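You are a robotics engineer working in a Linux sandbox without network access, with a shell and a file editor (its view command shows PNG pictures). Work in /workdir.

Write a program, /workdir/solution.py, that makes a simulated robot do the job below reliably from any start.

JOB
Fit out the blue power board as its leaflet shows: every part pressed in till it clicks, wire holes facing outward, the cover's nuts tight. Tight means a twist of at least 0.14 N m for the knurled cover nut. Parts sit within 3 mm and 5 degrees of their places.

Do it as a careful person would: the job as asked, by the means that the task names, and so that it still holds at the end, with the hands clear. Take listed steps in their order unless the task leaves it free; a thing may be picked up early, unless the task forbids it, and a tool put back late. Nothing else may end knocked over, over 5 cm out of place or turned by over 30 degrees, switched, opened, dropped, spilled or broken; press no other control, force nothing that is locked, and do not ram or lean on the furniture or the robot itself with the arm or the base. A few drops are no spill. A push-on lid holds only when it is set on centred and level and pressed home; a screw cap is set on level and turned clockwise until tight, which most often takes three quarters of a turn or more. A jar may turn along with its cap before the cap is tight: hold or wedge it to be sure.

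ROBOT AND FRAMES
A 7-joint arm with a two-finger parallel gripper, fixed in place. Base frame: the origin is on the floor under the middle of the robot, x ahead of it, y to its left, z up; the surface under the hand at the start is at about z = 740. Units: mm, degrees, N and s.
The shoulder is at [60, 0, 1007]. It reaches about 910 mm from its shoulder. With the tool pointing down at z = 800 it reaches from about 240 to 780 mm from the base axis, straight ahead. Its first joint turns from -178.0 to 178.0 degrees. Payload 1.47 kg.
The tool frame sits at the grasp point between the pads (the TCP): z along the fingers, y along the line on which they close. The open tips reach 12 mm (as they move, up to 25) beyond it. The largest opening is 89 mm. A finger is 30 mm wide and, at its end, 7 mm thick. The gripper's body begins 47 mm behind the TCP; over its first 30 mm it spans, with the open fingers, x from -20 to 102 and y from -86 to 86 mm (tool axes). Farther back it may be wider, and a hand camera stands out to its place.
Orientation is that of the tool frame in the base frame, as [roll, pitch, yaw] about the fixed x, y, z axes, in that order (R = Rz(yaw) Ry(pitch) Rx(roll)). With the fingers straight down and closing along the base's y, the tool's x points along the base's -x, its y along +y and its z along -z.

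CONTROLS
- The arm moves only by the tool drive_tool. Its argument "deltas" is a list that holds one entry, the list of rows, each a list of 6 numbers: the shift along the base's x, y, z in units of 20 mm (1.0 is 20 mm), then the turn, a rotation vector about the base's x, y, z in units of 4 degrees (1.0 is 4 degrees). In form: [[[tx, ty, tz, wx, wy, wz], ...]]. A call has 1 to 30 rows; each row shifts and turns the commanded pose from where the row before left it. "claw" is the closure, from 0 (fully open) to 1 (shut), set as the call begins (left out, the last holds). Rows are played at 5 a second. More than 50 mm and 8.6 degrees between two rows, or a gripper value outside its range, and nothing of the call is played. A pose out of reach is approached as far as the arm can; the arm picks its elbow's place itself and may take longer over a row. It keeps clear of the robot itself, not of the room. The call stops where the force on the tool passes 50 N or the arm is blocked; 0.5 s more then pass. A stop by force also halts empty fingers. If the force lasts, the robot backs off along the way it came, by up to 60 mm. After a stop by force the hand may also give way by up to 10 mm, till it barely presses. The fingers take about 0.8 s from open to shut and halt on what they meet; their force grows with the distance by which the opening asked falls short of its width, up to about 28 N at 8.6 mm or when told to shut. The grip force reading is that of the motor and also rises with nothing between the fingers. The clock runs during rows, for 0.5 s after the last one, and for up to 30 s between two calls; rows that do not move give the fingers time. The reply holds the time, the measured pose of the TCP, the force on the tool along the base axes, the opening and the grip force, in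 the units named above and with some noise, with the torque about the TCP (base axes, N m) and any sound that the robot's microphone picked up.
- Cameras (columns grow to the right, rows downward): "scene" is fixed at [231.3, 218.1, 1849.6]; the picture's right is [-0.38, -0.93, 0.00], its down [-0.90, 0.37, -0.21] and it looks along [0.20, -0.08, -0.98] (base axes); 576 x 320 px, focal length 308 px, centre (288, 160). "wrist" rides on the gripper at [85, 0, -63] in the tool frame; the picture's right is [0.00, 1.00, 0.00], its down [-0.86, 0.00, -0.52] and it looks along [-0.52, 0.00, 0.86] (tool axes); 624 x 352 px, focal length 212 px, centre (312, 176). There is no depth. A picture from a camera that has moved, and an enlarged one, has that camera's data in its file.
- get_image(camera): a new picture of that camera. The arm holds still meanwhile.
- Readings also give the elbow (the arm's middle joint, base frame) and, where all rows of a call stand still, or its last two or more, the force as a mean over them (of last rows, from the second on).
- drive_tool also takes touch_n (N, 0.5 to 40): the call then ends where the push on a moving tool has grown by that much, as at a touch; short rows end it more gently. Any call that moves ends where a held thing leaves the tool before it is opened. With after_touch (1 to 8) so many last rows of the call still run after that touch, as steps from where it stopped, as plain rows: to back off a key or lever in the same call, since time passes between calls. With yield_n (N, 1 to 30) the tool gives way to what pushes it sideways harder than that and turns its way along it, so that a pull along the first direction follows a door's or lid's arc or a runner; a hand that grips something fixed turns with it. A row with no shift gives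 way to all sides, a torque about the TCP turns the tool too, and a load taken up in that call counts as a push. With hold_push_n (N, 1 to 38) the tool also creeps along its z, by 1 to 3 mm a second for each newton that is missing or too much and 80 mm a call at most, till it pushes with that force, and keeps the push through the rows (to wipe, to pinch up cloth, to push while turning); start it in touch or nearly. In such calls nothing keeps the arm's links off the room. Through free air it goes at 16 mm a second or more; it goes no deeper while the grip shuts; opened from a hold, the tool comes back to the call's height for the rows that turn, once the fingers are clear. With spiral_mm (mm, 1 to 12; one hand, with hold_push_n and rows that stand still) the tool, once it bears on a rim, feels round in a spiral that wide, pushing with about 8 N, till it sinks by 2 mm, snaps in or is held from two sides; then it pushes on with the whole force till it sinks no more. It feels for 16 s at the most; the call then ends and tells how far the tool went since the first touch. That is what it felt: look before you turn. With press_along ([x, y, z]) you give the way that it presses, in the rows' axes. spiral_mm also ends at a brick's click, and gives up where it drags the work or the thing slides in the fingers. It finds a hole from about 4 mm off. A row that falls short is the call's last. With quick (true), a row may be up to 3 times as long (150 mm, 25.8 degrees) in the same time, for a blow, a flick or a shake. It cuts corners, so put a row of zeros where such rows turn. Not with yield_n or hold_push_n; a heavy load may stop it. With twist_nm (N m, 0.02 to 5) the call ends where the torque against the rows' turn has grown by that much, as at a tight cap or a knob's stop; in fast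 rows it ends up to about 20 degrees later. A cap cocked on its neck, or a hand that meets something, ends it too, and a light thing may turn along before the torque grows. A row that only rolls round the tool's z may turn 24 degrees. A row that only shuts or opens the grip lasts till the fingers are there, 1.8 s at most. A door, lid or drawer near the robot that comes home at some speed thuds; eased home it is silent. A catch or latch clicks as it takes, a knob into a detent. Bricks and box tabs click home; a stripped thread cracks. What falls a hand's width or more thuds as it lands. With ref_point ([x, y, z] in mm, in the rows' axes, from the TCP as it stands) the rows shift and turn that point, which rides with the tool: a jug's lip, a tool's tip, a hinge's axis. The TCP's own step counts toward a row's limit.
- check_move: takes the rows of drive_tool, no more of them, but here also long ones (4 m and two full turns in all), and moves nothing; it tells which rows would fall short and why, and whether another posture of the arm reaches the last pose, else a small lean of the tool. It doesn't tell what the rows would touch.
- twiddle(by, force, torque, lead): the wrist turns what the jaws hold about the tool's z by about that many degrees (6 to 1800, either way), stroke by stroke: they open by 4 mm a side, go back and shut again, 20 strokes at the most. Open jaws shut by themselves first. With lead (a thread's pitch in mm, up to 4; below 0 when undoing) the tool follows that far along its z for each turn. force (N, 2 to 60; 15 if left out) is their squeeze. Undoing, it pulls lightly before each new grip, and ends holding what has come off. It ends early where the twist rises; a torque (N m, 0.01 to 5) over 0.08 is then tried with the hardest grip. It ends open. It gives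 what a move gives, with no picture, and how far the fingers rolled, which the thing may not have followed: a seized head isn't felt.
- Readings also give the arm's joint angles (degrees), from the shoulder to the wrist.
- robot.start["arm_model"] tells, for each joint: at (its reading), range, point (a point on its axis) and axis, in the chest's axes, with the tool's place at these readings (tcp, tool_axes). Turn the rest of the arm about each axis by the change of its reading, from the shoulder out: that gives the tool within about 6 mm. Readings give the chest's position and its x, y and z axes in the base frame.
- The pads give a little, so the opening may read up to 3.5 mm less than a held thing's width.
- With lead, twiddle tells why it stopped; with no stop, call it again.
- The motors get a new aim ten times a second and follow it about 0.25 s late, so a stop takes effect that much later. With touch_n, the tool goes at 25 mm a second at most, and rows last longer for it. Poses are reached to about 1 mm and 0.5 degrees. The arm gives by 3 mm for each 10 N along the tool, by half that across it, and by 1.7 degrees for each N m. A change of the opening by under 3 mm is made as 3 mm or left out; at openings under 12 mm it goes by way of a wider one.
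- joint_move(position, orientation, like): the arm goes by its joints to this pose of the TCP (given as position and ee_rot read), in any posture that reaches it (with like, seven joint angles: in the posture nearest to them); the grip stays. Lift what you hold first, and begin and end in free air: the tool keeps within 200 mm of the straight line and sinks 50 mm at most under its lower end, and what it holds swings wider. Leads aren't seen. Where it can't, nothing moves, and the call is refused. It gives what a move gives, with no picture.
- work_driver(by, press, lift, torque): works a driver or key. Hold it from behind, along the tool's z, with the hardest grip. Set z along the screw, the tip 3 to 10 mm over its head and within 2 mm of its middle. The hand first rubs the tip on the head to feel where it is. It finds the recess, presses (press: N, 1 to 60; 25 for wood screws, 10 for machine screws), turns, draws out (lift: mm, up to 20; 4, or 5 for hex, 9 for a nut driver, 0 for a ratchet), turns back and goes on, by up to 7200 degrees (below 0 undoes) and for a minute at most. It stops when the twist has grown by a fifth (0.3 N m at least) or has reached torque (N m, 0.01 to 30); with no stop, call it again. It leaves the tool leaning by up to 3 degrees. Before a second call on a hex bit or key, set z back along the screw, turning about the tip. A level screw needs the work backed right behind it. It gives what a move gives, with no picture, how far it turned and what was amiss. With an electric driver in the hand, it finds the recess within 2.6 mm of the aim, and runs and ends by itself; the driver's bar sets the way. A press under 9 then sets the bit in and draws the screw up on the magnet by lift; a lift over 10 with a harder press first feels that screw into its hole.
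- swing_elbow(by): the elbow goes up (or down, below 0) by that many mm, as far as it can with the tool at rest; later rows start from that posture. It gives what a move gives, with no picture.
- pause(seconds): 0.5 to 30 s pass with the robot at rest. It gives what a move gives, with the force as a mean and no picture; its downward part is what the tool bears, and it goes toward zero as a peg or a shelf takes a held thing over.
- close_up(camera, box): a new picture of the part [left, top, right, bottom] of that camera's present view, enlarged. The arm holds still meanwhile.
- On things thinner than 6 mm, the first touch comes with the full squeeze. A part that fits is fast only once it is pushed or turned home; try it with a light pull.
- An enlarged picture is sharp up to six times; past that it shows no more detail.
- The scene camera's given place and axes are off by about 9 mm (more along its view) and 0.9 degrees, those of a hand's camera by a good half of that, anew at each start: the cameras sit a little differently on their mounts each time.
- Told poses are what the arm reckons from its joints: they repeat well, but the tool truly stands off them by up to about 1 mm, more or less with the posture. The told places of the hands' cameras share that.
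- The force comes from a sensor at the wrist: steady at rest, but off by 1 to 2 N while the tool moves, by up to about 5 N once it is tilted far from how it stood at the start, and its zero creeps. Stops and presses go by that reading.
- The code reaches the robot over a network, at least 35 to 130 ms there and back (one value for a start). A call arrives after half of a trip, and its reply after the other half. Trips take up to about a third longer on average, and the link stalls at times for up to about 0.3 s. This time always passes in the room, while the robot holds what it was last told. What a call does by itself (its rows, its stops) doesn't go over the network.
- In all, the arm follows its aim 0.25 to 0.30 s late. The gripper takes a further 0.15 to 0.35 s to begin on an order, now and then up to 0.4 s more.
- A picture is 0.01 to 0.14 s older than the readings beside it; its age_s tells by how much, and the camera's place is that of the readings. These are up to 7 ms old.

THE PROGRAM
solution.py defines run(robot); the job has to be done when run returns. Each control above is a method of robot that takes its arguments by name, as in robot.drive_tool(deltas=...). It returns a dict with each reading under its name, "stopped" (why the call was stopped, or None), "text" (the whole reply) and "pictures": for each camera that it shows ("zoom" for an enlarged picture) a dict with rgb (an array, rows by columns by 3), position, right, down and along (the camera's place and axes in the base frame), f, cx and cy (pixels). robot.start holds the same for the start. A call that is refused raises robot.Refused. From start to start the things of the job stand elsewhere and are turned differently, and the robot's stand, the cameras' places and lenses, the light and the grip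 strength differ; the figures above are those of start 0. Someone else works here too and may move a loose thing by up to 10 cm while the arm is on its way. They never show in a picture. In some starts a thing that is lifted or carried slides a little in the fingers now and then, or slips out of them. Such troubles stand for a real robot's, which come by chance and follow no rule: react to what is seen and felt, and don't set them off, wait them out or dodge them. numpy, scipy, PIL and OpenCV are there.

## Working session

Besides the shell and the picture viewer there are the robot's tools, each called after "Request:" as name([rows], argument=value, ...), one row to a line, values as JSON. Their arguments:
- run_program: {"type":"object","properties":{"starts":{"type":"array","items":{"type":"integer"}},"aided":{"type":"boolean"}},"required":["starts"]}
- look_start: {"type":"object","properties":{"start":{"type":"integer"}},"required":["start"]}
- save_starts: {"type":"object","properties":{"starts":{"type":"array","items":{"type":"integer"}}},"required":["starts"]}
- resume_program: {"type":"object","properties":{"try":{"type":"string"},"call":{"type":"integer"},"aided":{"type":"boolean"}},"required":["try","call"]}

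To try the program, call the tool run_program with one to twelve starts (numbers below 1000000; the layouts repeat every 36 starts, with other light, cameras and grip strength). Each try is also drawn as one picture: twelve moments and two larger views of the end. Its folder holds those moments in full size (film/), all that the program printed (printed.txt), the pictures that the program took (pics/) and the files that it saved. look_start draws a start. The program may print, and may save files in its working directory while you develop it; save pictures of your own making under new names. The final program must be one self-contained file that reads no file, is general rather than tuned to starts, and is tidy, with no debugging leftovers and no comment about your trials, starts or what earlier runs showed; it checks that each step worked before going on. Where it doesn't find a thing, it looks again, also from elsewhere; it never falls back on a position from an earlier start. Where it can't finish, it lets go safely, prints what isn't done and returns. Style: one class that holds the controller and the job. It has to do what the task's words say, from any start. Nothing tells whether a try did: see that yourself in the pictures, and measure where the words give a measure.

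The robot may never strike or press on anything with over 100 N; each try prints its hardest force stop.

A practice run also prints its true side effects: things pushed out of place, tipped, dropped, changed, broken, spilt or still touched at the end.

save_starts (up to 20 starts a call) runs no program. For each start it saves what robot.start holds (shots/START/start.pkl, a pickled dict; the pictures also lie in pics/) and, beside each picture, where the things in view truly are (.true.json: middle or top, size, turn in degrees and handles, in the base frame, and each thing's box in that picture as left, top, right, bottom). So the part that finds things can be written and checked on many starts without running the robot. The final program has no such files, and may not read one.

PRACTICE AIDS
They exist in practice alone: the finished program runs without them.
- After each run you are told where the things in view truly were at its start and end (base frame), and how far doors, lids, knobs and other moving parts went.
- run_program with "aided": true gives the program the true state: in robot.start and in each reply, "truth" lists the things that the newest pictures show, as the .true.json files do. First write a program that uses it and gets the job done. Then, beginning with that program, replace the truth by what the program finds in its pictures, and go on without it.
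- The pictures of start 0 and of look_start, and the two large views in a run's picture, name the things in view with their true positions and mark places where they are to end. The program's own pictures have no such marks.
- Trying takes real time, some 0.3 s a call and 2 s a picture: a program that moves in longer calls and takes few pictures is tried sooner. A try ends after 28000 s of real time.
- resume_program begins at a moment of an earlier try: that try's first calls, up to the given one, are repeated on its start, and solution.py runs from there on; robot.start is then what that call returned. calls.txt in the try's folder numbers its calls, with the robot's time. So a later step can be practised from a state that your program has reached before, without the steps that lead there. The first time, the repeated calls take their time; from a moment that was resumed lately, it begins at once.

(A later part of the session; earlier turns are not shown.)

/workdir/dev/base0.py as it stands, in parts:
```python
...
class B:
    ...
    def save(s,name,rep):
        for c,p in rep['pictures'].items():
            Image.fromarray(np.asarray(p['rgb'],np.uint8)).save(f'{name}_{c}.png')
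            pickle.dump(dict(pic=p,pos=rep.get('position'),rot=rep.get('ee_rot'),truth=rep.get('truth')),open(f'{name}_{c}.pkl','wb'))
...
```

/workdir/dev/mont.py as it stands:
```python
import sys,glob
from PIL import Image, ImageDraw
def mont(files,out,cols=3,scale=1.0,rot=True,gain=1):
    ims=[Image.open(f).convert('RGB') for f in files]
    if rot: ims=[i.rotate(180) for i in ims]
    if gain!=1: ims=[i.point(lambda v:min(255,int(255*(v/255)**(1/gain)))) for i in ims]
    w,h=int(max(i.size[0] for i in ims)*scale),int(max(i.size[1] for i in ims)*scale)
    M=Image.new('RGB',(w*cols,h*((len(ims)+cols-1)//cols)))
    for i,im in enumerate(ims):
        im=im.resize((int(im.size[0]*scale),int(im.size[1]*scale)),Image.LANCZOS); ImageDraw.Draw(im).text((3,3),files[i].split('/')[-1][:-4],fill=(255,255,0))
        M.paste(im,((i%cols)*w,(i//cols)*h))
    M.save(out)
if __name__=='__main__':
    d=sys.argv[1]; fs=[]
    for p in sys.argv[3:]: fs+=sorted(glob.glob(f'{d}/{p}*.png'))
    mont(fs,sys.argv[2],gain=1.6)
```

View /workdir/pics/a.png

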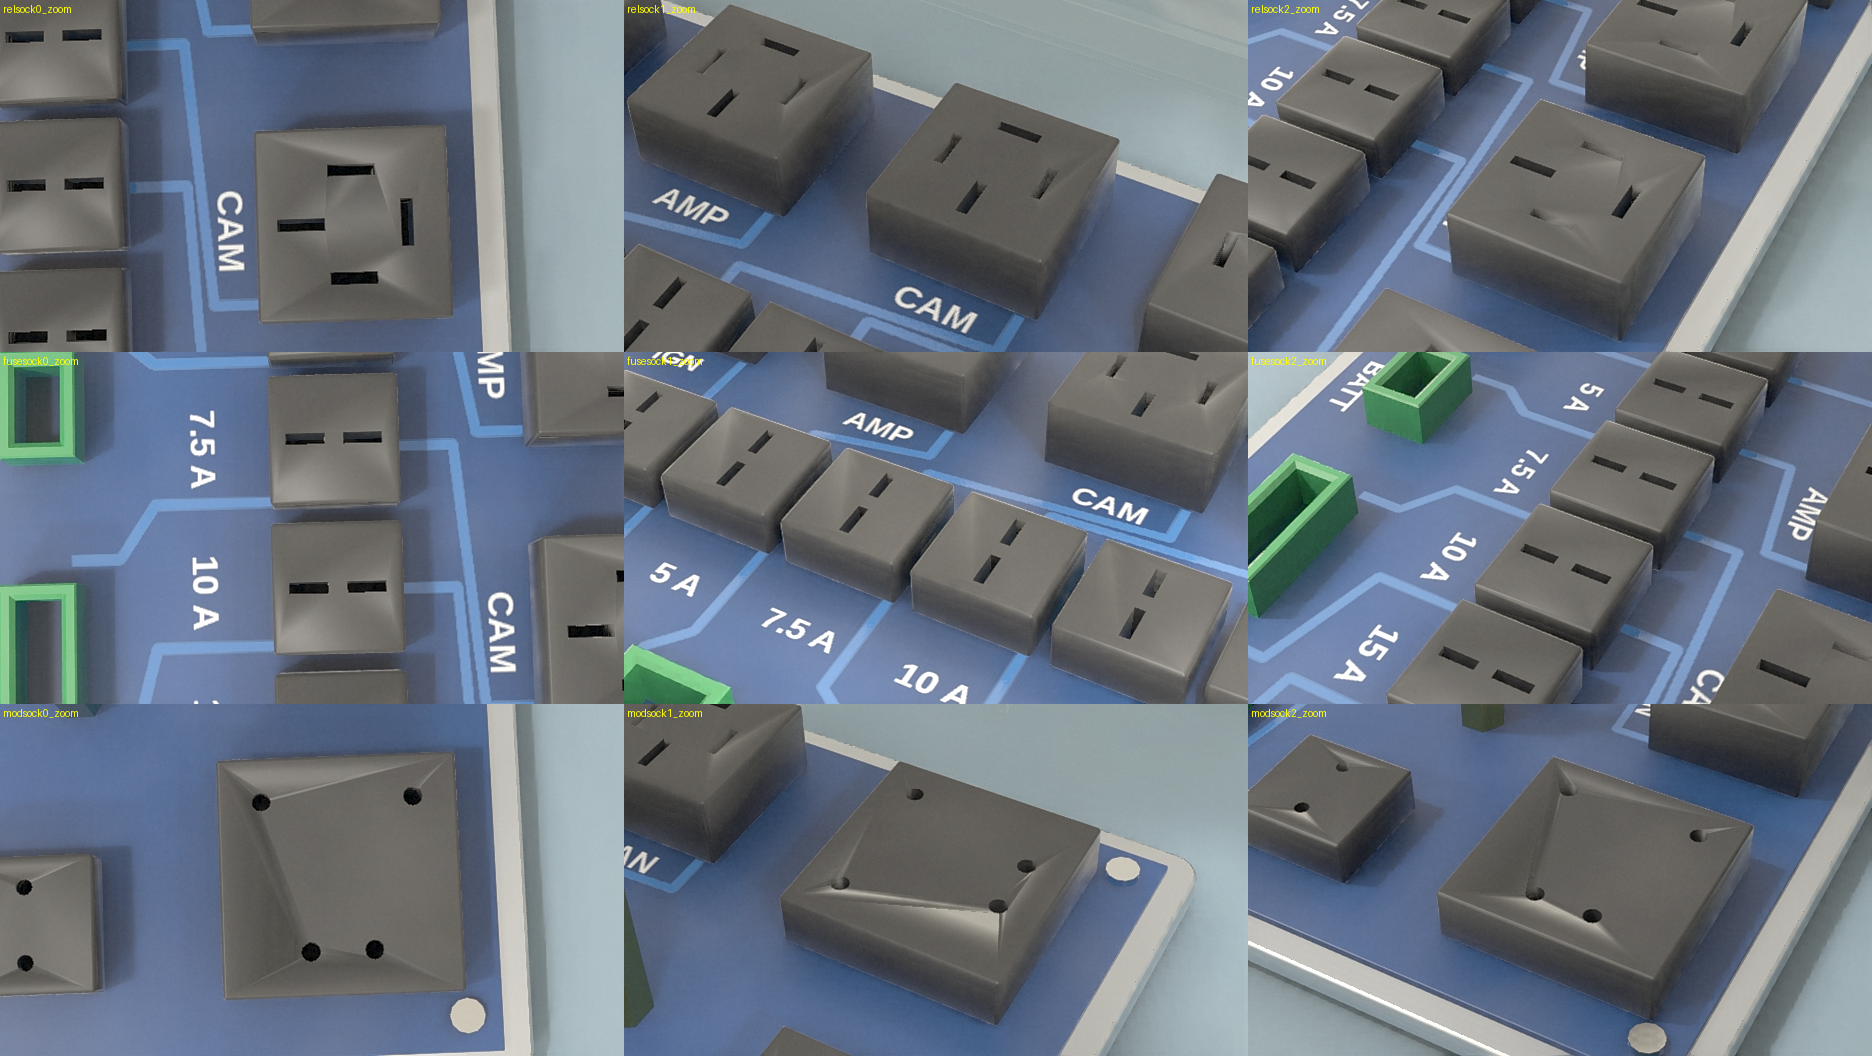

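View /workdir/pics/b.png

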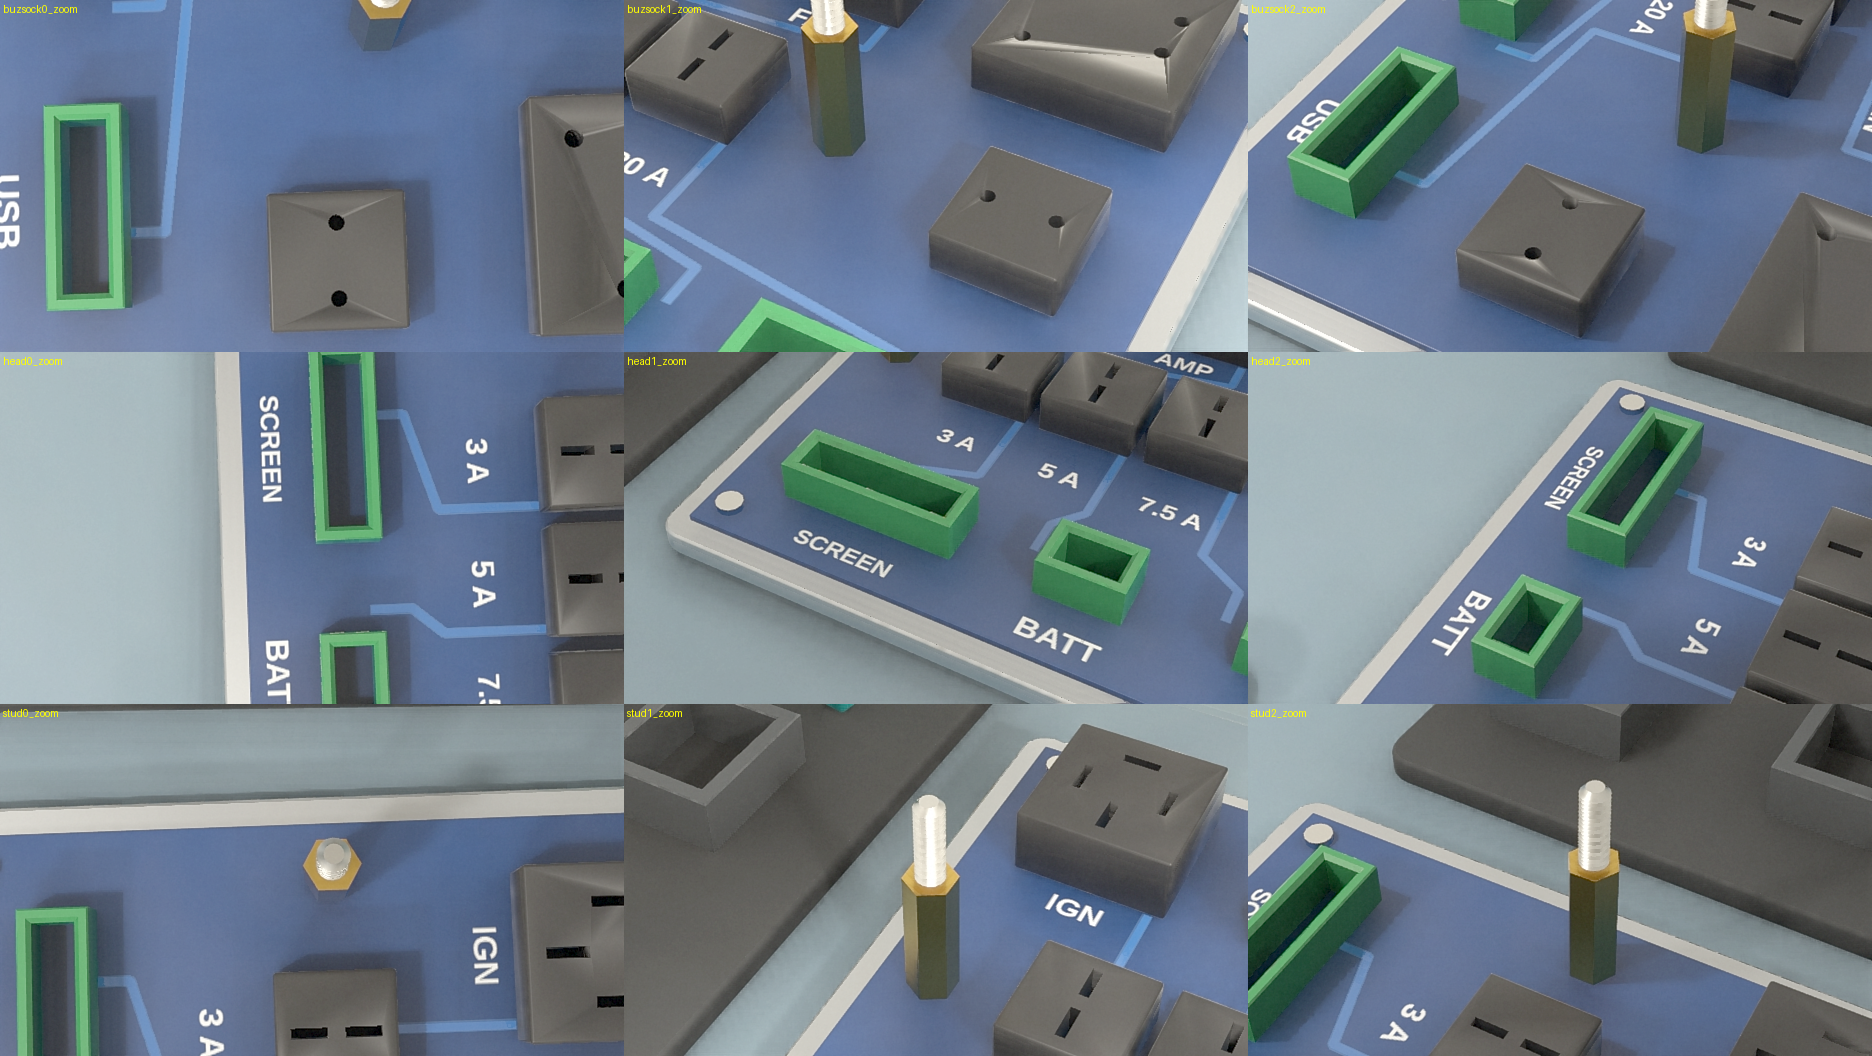

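View /workdir/pics/c.png

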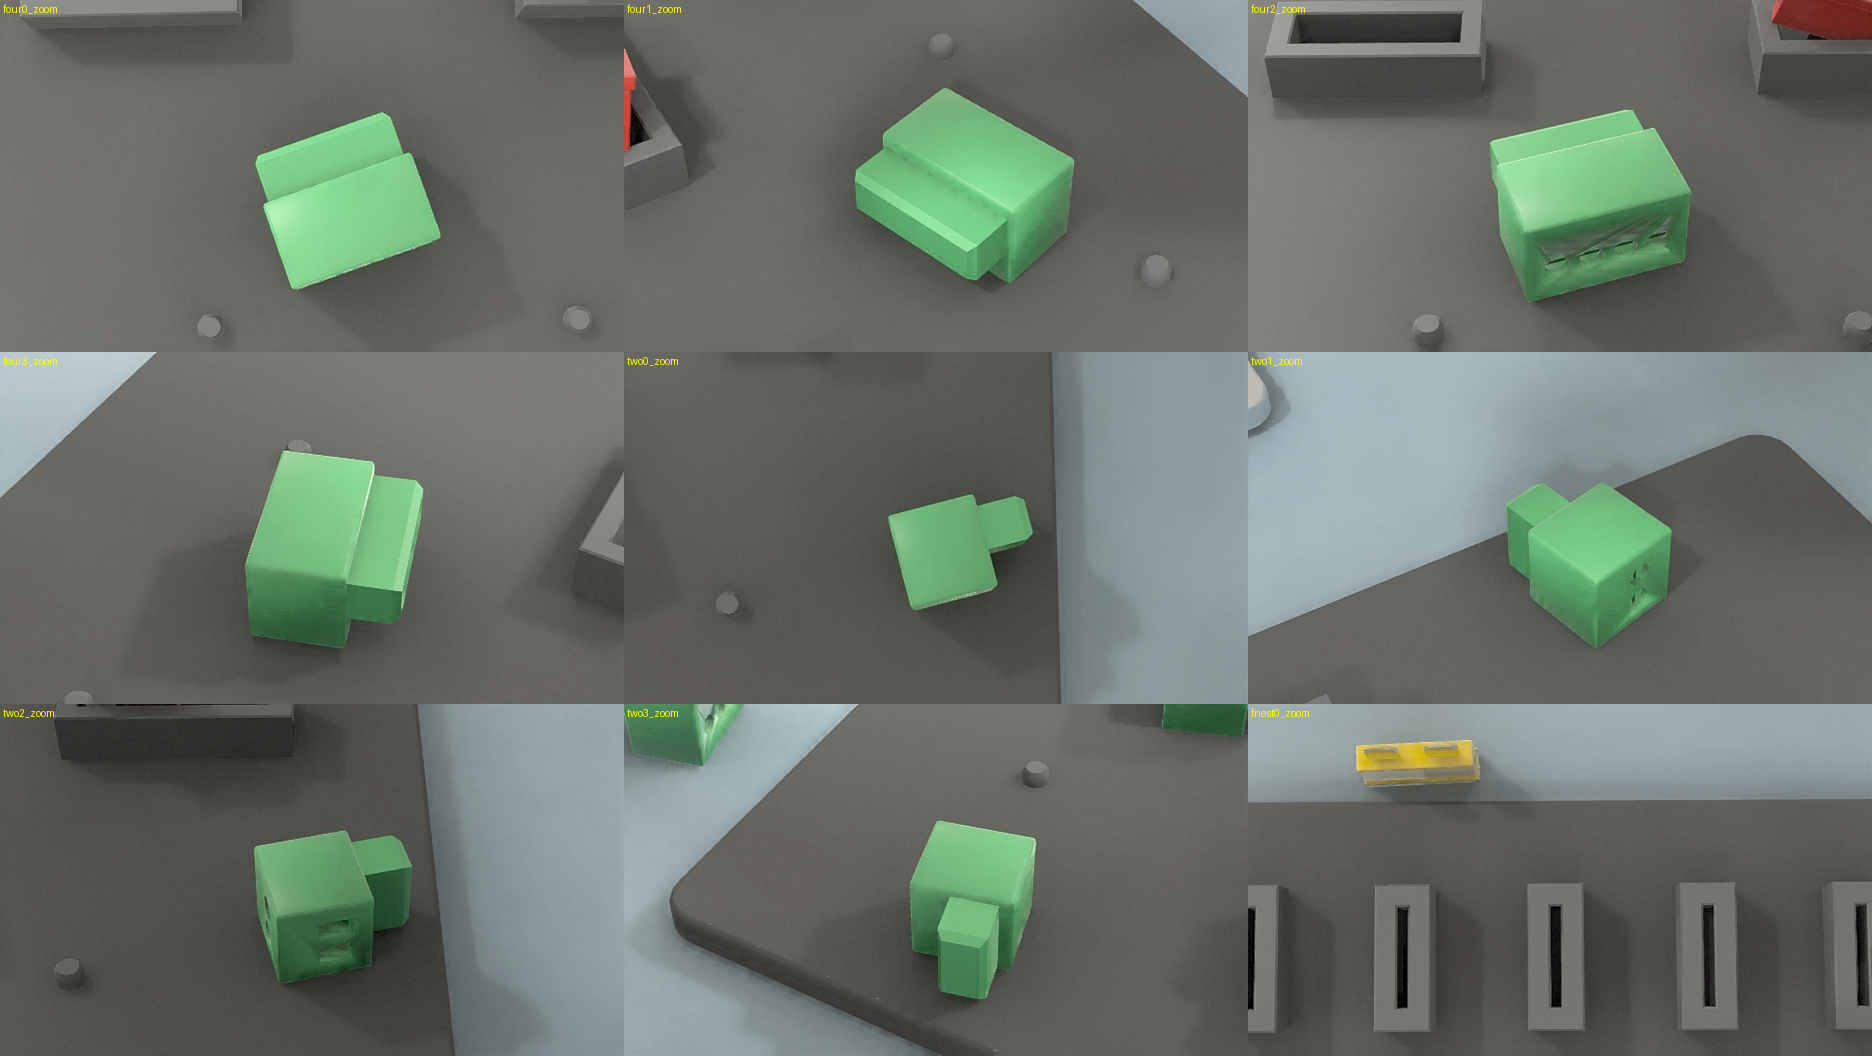

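```bash
cd /workdir; python3 dev/mont.py runs/006_start0 pics/a.png trayA0 trayA1 trayB1 trayB2 fnest1 fnest2 tnest0 tnest1 tnest2;python3 dev/mont.py runs/006_start0 pics/b.png buz0 buz1 cov0 cov1 covend modlow
```

```text
(no output)
```

View /workdir/pics/a.png

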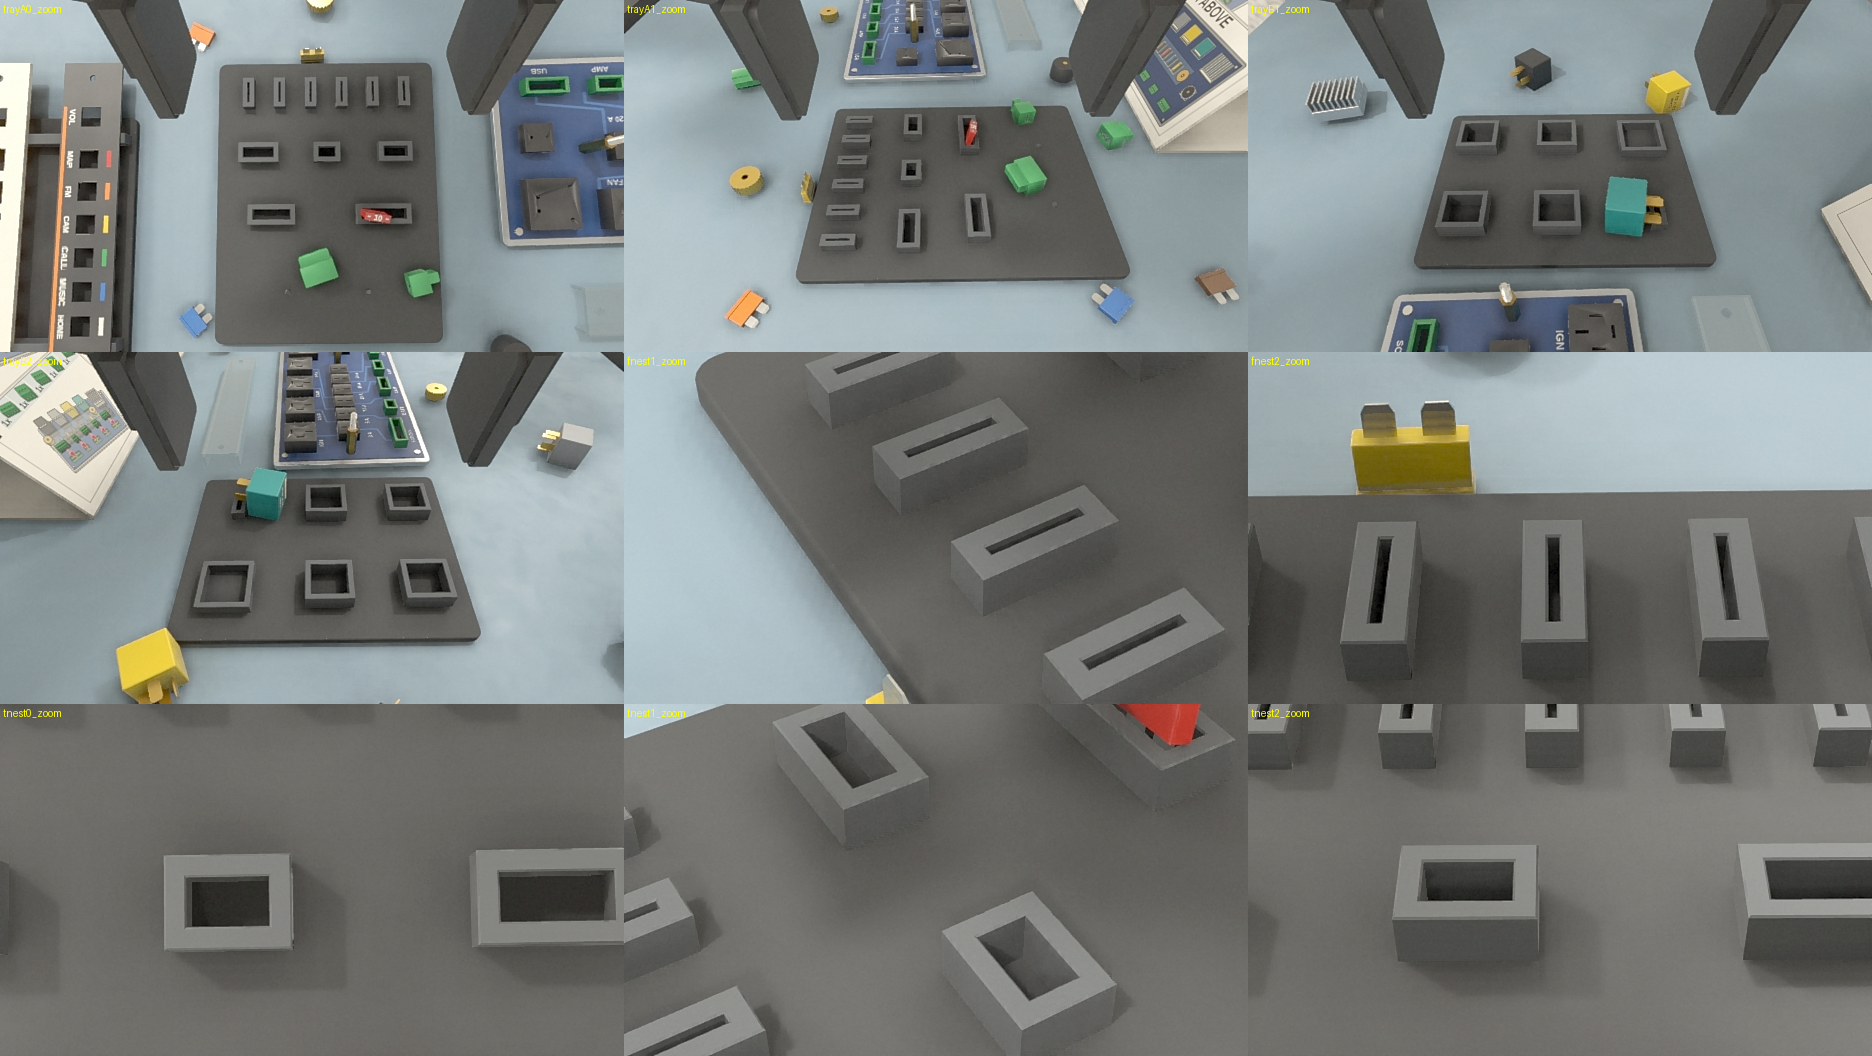

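View /workdir/pics/b.png

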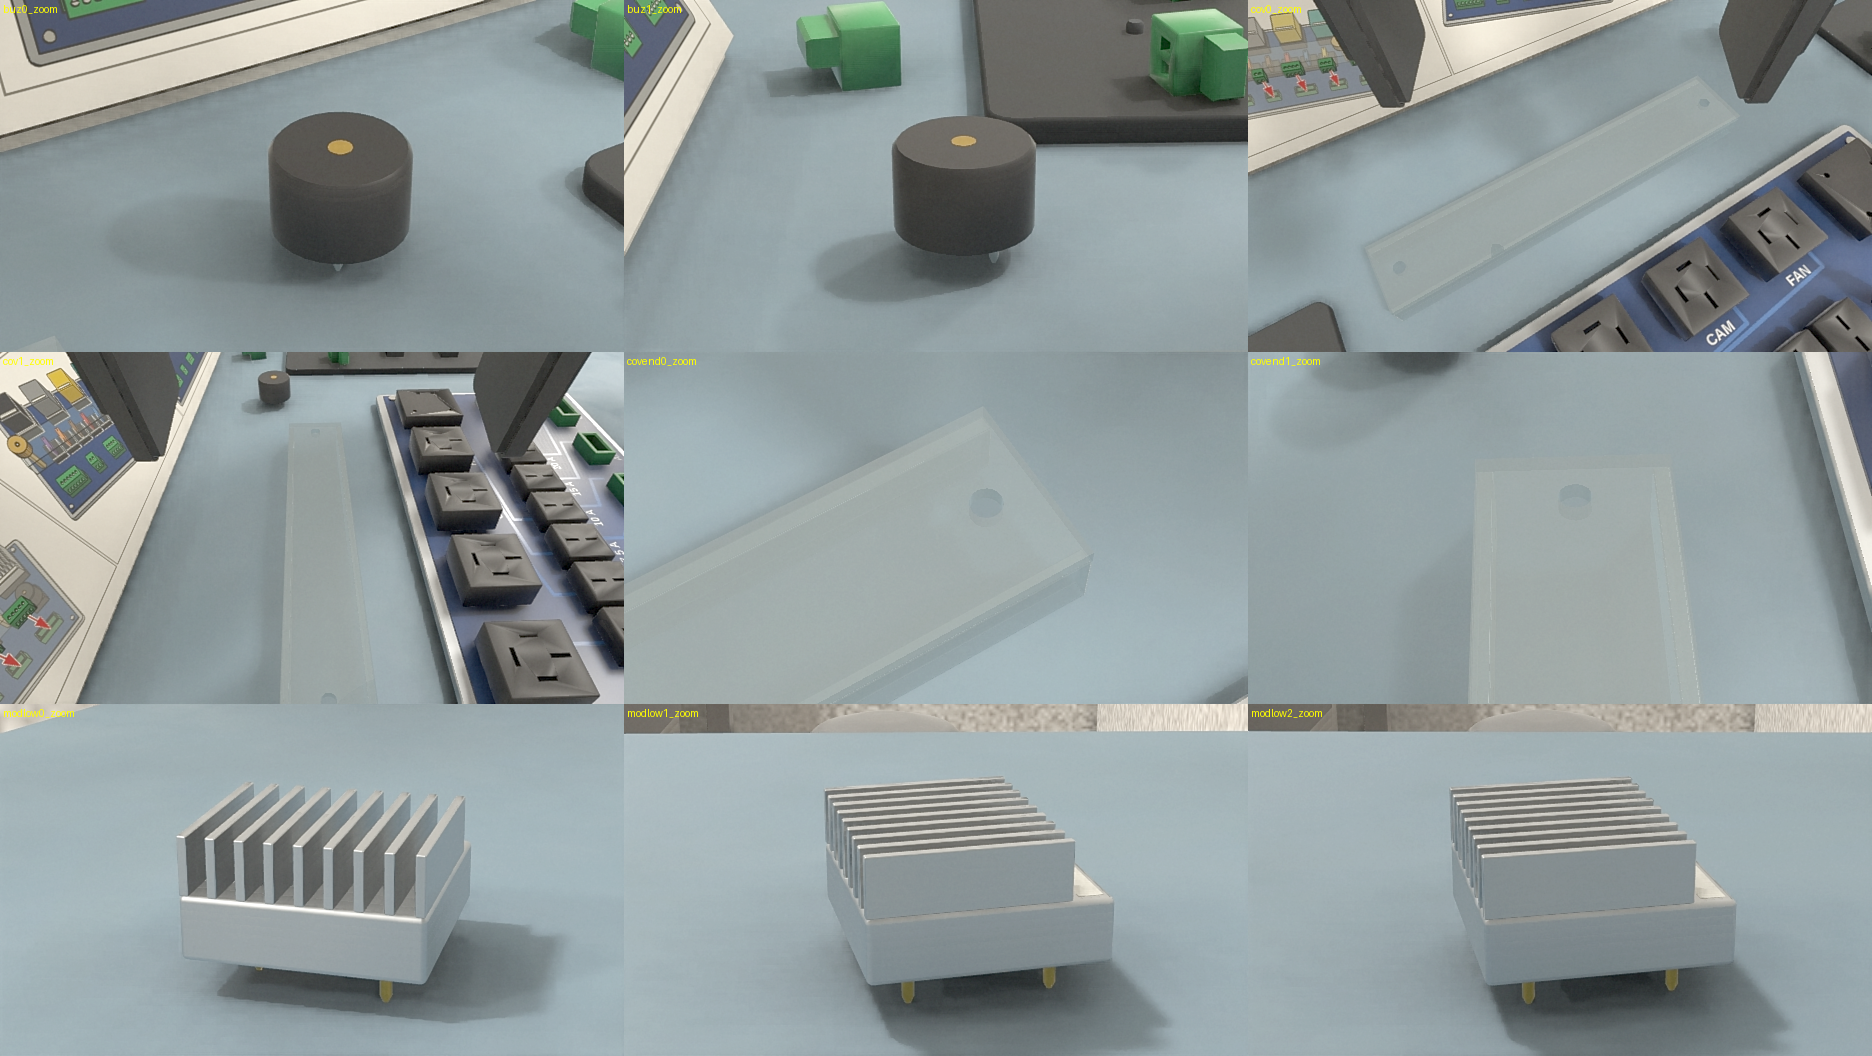

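```bash
cd /workdir; cat > dev/ba0.py <<'E'
import pickle,glob,cv2,numpy as np
from scipy.optimize import least_squares
from scipy.spatial.transform import Rotation as Rot
d='runs/006_start0/'
V=[pickle.load(open(f'{d}cal{k}_zoom.pkl','rb'))['pic'] for k in range(8)]
def cam(p,h):
    A=np.stack([p['right'],p['down'],p['along']],1); U,_,Vt=np.linalg.svd(A); A=U@Vt
    return np.array(p['position'])+A@h[:3], A@Rot.from_rotvec(h[3:],degrees=True).as_matrix()
def proj(p,h,P):
    c,A=cam(p,h); q=(P-c)@A
    return np.stack([p['cx']-.5+p['f']*q[...,0]/q[...,2],p['cy']-.5+p['f']*q[...,1]/q[...,2]],-1)
def back(p,h,uv,z):
    c,A=cam(p,h); r=np.stack([(uv[...,0]+.5-p['cx'])/p['f'],(uv[...,1]+.5-p['cy'])/p['f'],np.ones(uv.shape[:-1])],-1)@A.T
    return c+r*((z-c[2])/r[...,2])[...,None]
def ortho(p,h,z,o,ex,ey,w,hh,res):
    g=np.stack(np.meshgrid((np.arange(int(w/res))+.5)*res-w/2,hh/2-(np.arange(int(hh/res))+.5)*res),-1)
    P=np.array([o[0],o[1],z])+g[...,:1]*np.array(ex)+g[...,1:]*np.array(ey)
    uv=proj(p,h,P).astype(np.float32)
    return cv2.remap(np.asarray(p['rgb'],np.uint8),uv[...,0],uv[...,1],cv2.INTER_CUBIC),P
if __name__=='__main__':
  h=np.zeros(6); z=746
  for it in range(3):
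    O=[ortho(p,h,z,(545,53),(0,-1,0),(1,0,0),280,170,.3) for p in V]
    G=[cv2.cvtColor(o[0],cv2.COLOR_RGB2GRAY).astype(np.float32) for o in O]; P=O[0][1]
    ref=G[0]; m=cv2.dilate((O[0][0].min(2)>130).astype(np.uint8),np.ones((3,3)))
    pts=cv2.goodFeaturesToTrack(ref,150,.05,14,mask=m)[:,0].astype(int)
    obs=[]; R=14; S=40 if it==0 else 10
    for i,(x,y) in enumerate(pts):
        if min(x,y)<R+S or x>ref.shape[1]-R-S-1 or y>ref.shape[0]-R-S-1: continue
        t=ref[y-R:y+R+1,x-R:x+R+1]; c=O[0][0][y-R:y+R+1,x-R:x+R+1].reshape(-1,3).astype(int)
        if np.mean((c[:,2]>c[:,0]+15)|(c.min(1)>110))<.93: continue
        for k in range(8):
            s=cv2.matchTemplate(G[k][y-R-S:y+R+S+1,x-R-S:x+R+S+1],t,cv2.TM_CCOEFF_NORMED); _,v,_,(a,b)=cv2.minMaxLoc(s)
            if v<.85 or not(0<a<2*S and 0<b<2*S): continue
            da=.5*(s[b,a-1]-s[b,a+1])/(s[b,a-1]-2*s[b,a]+s[b,a+1]); db=.5*(s[b-1,a]-s[b+1,a])/(s[b-1,a]-2*s[b,a]+s[b+1,a])
            Q=P[y,x]+(a+da-S)*.3*np.array([0,-1,0])+(b+db-S)*.3*np.array([-1,0,0])
            obs.append((i,k,*proj(V[k],h,Q)))
    obs=np.array(obs); I=obs[:,0].astype(int); K=obs[:,1].astype(int)
    def res(x,free=False):
        Q=np.zeros((len(obs),3))
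        for k in range(8):
            Q[K==k]=back(V[k],x[:6],obs[K==k,2:],x[6])
            if free: Q[K==k,:2]+=x[7+2*k:9+2*k]
        M=np.stack([np.bincount(I,Q[:,j])/np.maximum(1,np.bincount(I)) for j in range(3)],1)
        return (Q-M[I])[:,:2].ravel()
    s=least_squares(res,np.r_[h,z],loss='soft_l1',f_scale=.2); h=s.x[:6]; z=s.x[6]
    r=res(s.x).reshape(-1,2); print(np.round(s.x,2),len(obs),np.median(np.abs(r)),[ (np.round(np.median(r[K==k],0),2).tolist(),int((K==k).sum())) for k in range(8)])
  np.save('dev/h0.npy',s.x)
  O=[ortho(p,h,z,(545,53),(0,-1,0),(1,0,0),280,170,.2)[0] for p in V]
  cv2.imwrite('pics/a.png',np.median(np.array(O),0)[...,::-1])
E
python3 dev/ba0.py
```

```text
[ 1.8600e+00  5.5500e+00  5.1870e+01  5.1000e-01  3.9000e-01 -4.4000e-01
  7.4816e+02] 193 0.4406439852081121 [([-0.53, -0.19], 27), ([0.18, 0.13], 27), ([-0.43, -0.07], 25), ([-0.34, -0.15], 23), ([0.61, -0.36], 19), ([-0.16, 0.19], 25), ([-0.18, 0.18], 21), ([0.68, 0.21], 26)]
[ 6.1700e+00  3.1000e+00 -9.3600e+00 -4.1000e-01 -4.0000e-01  9.8000e-01
  7.4924e+02] 139 0.18527450233580112 [([-0.62, -0.33], 21), ([-0.21, 0.18], 20), ([-0.1, 0.13], 17), ([0.25, -0.11], 17), ([0.4, -0.15], 15), ([0.07, 0.19], 16), ([0.0, 0.12], 14), ([0.31, 0.0], 19)]
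[ 5.8700e+00  2.9200e+00 -5.3700e+00 -4.4000e-01 -3.6000e-01  9.5000e-01
  7.4912e+02] 208 0.1888182190302068 [([-0.56, -0.28], 30), ([-0.18, 0.17], 26), ([-0.14, 0.14], 25), ([0.21, -0.15], 25), ([0.37, -0.14], 23), ([0.04, 0.27], 27), ([-0.06, 0.13], 24), ([0.33, 0.02], 28)][ WARN:0@2.568] global loadsave.cpp:1063 imwrite_ Unsupported depth image for selected encoder is fallbacked to CV_8U.
```

View /workdir/pics/a.png

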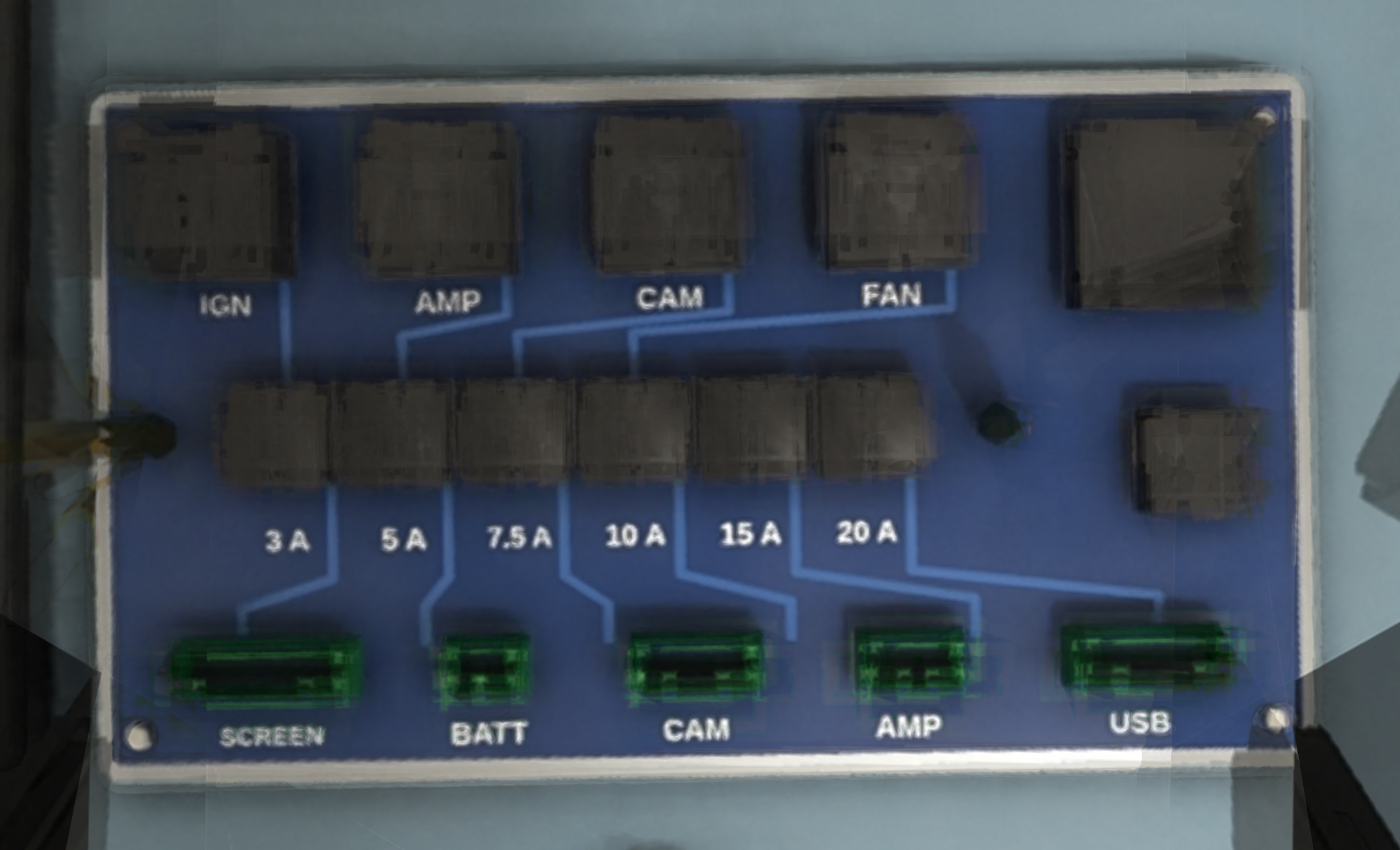

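```bash
cd /workdir; cat > dev/ba1.py <<'E'
import sys; sys.path.insert(0,'dev')
from ba0 import *
np.set_printoptions(suppress=True,linewidth=150)
names=[f'cal{k}' for k in range(8)]+[f'{n}{k}' for n in ['relsock','fusesock','buzsock','head','stud'] for k in range(3)]+['trayA0','trayA1','trayB1','trayB2','cov1','cov0']
V=[pickle.load(open(f'{d}{n}_zoom.pkl','rb'))['pic'] for n in names]
N=len(V)
x=np.load('dev/h0.npy'); h=x[:6]; z=x[6]; dv=np.zeros((N,3))
for it in range(4):
    O=[ortho(p,h,z,(545+dv[k,0],53+dv[k,1]),(0,-1,0),(1,0,0),280,170,.3) for k,p in enumerate(V)]
    G=[cv2.cvtColor(o[0],cv2.COLOR_RGB2GRAY).astype(np.float32) for o in O]; P=O[0][1]-[*dv[0,:2],0]
    refc=np.median(np.array([o[0] for o in O[:8]]),0) if it else O[0][0]
    ref=cv2.cvtColor(refc.astype(np.uint8),cv2.COLOR_RGB2GRAY).astype(np.float32); m=cv2.dilate((refc.min(2)>120).astype(np.uint8),np.ones((3,3)))
    pts=cv2.goodFeaturesToTrack(ref,200,.03,10,mask=m)[:,0].astype(int)
    obs=[]; R=12; S=30 if it<2 else 8; X=[]
    for (x,y) in pts:
        if min(x,y)<R+S or x>ref.shape[1]-R-S-1 or y>ref.shape[0]-R-S-1: continue
        t=ref[y-R:y+R+1,x-R:x+R+1]; c=refc[y-R:y+R+1,x-R:x+R+1].reshape(-1,3).astype(int)
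        if np.mean((c[:,2]>c[:,0]+15)|(c.min(1)>110))<.95 or abs(y-283)>225 or abs(x-466)>380: continue
        i=len(X); X.append(P[y,x,:2])
        for k in range(N):
            s=cv2.matchTemplate(G[k][y-R-S:y+R+S+1,x-R-S:x+R+S+1],t,cv2.TM_CCOEFF_NORMED); _,v,_,(a,b)=cv2.minMaxLoc(s)
            if v<.88 or not(0<a<2*S and 0<b<2*S): continue
            da=.5*(s[b,a-1]-s[b,a+1])/(s[b,a-1]-2*s[b,a]+s[b,a+1]); db=.5*(s[b-1,a]-s[b+1,a])/(s[b-1,a]-2*s[b,a]+s[b+1,a])
            Q=O[k][1][y,x]+(a+da-S)*.3*np.array([0,-1,0])+(b+db-S)*.3*np.array([-1,0,0])
            obs.append((i,k,*proj(V[k],h,Q)))
    obs=np.array(obs); I=obs[:,0].astype(int); K=obs[:,1].astype(int); X=np.array(X)
    def res(x):
        Q=np.c_[x[7+3*N:].reshape(-1,2),np.full(len(X),x[6])]; r=np.zeros((len(obs),2)); D=x[7:7+3*N].reshape(-1,3)
        for k in range(N):
            r[K==k]=(proj(V[k],x[:6],Q[I[K==k]]+D[k])-obs[K==k,2:])*400/V[k]['f']
        return np.r_[r.ravel(),D.ravel()*.4]
    s=least_squares(res,np.r_[h,z,dv.ravel(),X.ravel()],loss='soft_l1',f_scale=.3,max_nfev=30); h=s.x[:6]; z=s.x[6]; dv=s.x[7:7+3*N].reshape(-1,3)
    print(np.round(s.x[:7],2),len(obs),np.median(np.abs(s.fun)))
for k in range(N): print(names[k],(K==k).sum(),np.round(dv[k],2),end=' | ')
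pickle.dump((h,z,dict(zip(names,dv))),open('dev/h1.pkl','wb'))
O=[ortho(p,h,z,(545+dv[k,0],53+dv[k,1]),(0,-1,0),(1,0,0),280,170,.2)[0] for k,p in enumerate(V[:8])]
cv2.imwrite('pics/a.png',np.median(np.array(O),0)[...,::-1].astype(np.uint8))
E
python3 dev/ba1.py
```

```text
[  4.26   1.76  -9.97  -0.5   -0.01   0.69 747.65] 431 0.05960513516997839
[  4.33   2.3  -13.68  -0.46   0.03   0.66 748.2 ] 530 0.04127152599625292
[  4.26   2.21 -13.51  -0.46   0.05   0.66 747.9 ] 545 0.040896281313269375
[  4.21   2.34 -13.57  -0.46   0.06   0.66 748.16] 550 0.03857430224187491
cal0 54 [-0.57 -0.4  -1.3 ] | cal1 57 [-0.33  0.39  0.06] | cal2 58 [-0.21  0.03  0.19] | cal3 48 [ 0.35 -0.39  0.21] | cal4 36 [ 0.5  -0.39  0.31] | cal5 58 [-0.1   0.3  -0.13] | cal6 56 [-0.03  0.   -0.18] | cal7 57 [ 0.36 -0.48  0.06] | relsock0 0 [-0.  0. -0.] | relsock1 0 [ 0. -0. -0.] | relsock2 4 [-0.35 -0.31 -0.  ] | fusesock0 11 [-0.2   0.08  0.07] | fusesock1 10 [0.54 0.36 0.24] | fusesock2 21 [ 0.18 -0.24 -0.31] | buzsock0 0 [-0.  0. -0.] | buzsock1 3 [ 0.45 -0.43 -0.01] | buzsock2 4 [0.14 0.23 0.19] | head0 10 [-0.14  1.02 -0.  ] | head1 15 [ 0.2  -0.09 -0.04] | head2 8 [-0.15  0.09 -0.53] | stud0 2 [ 0.04 -0.02 -0.  ] | stud1 0 [ 0. -0. -0.] | stud2 5 [ 0.15 -0.15 -0.19] | trayA0 17 [-0.04 -0.09  0.61] | trayA1 1 [0.14 0.1  0.1 ] | trayB1 0 [-0.  0. -0.] | trayB2 2 [-0.53 -0.07  0.25] | cov1 12 [ 0.07  0.27 -0.  ] | cov0 1 [-0.56  0.53 -0.17] | 
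```

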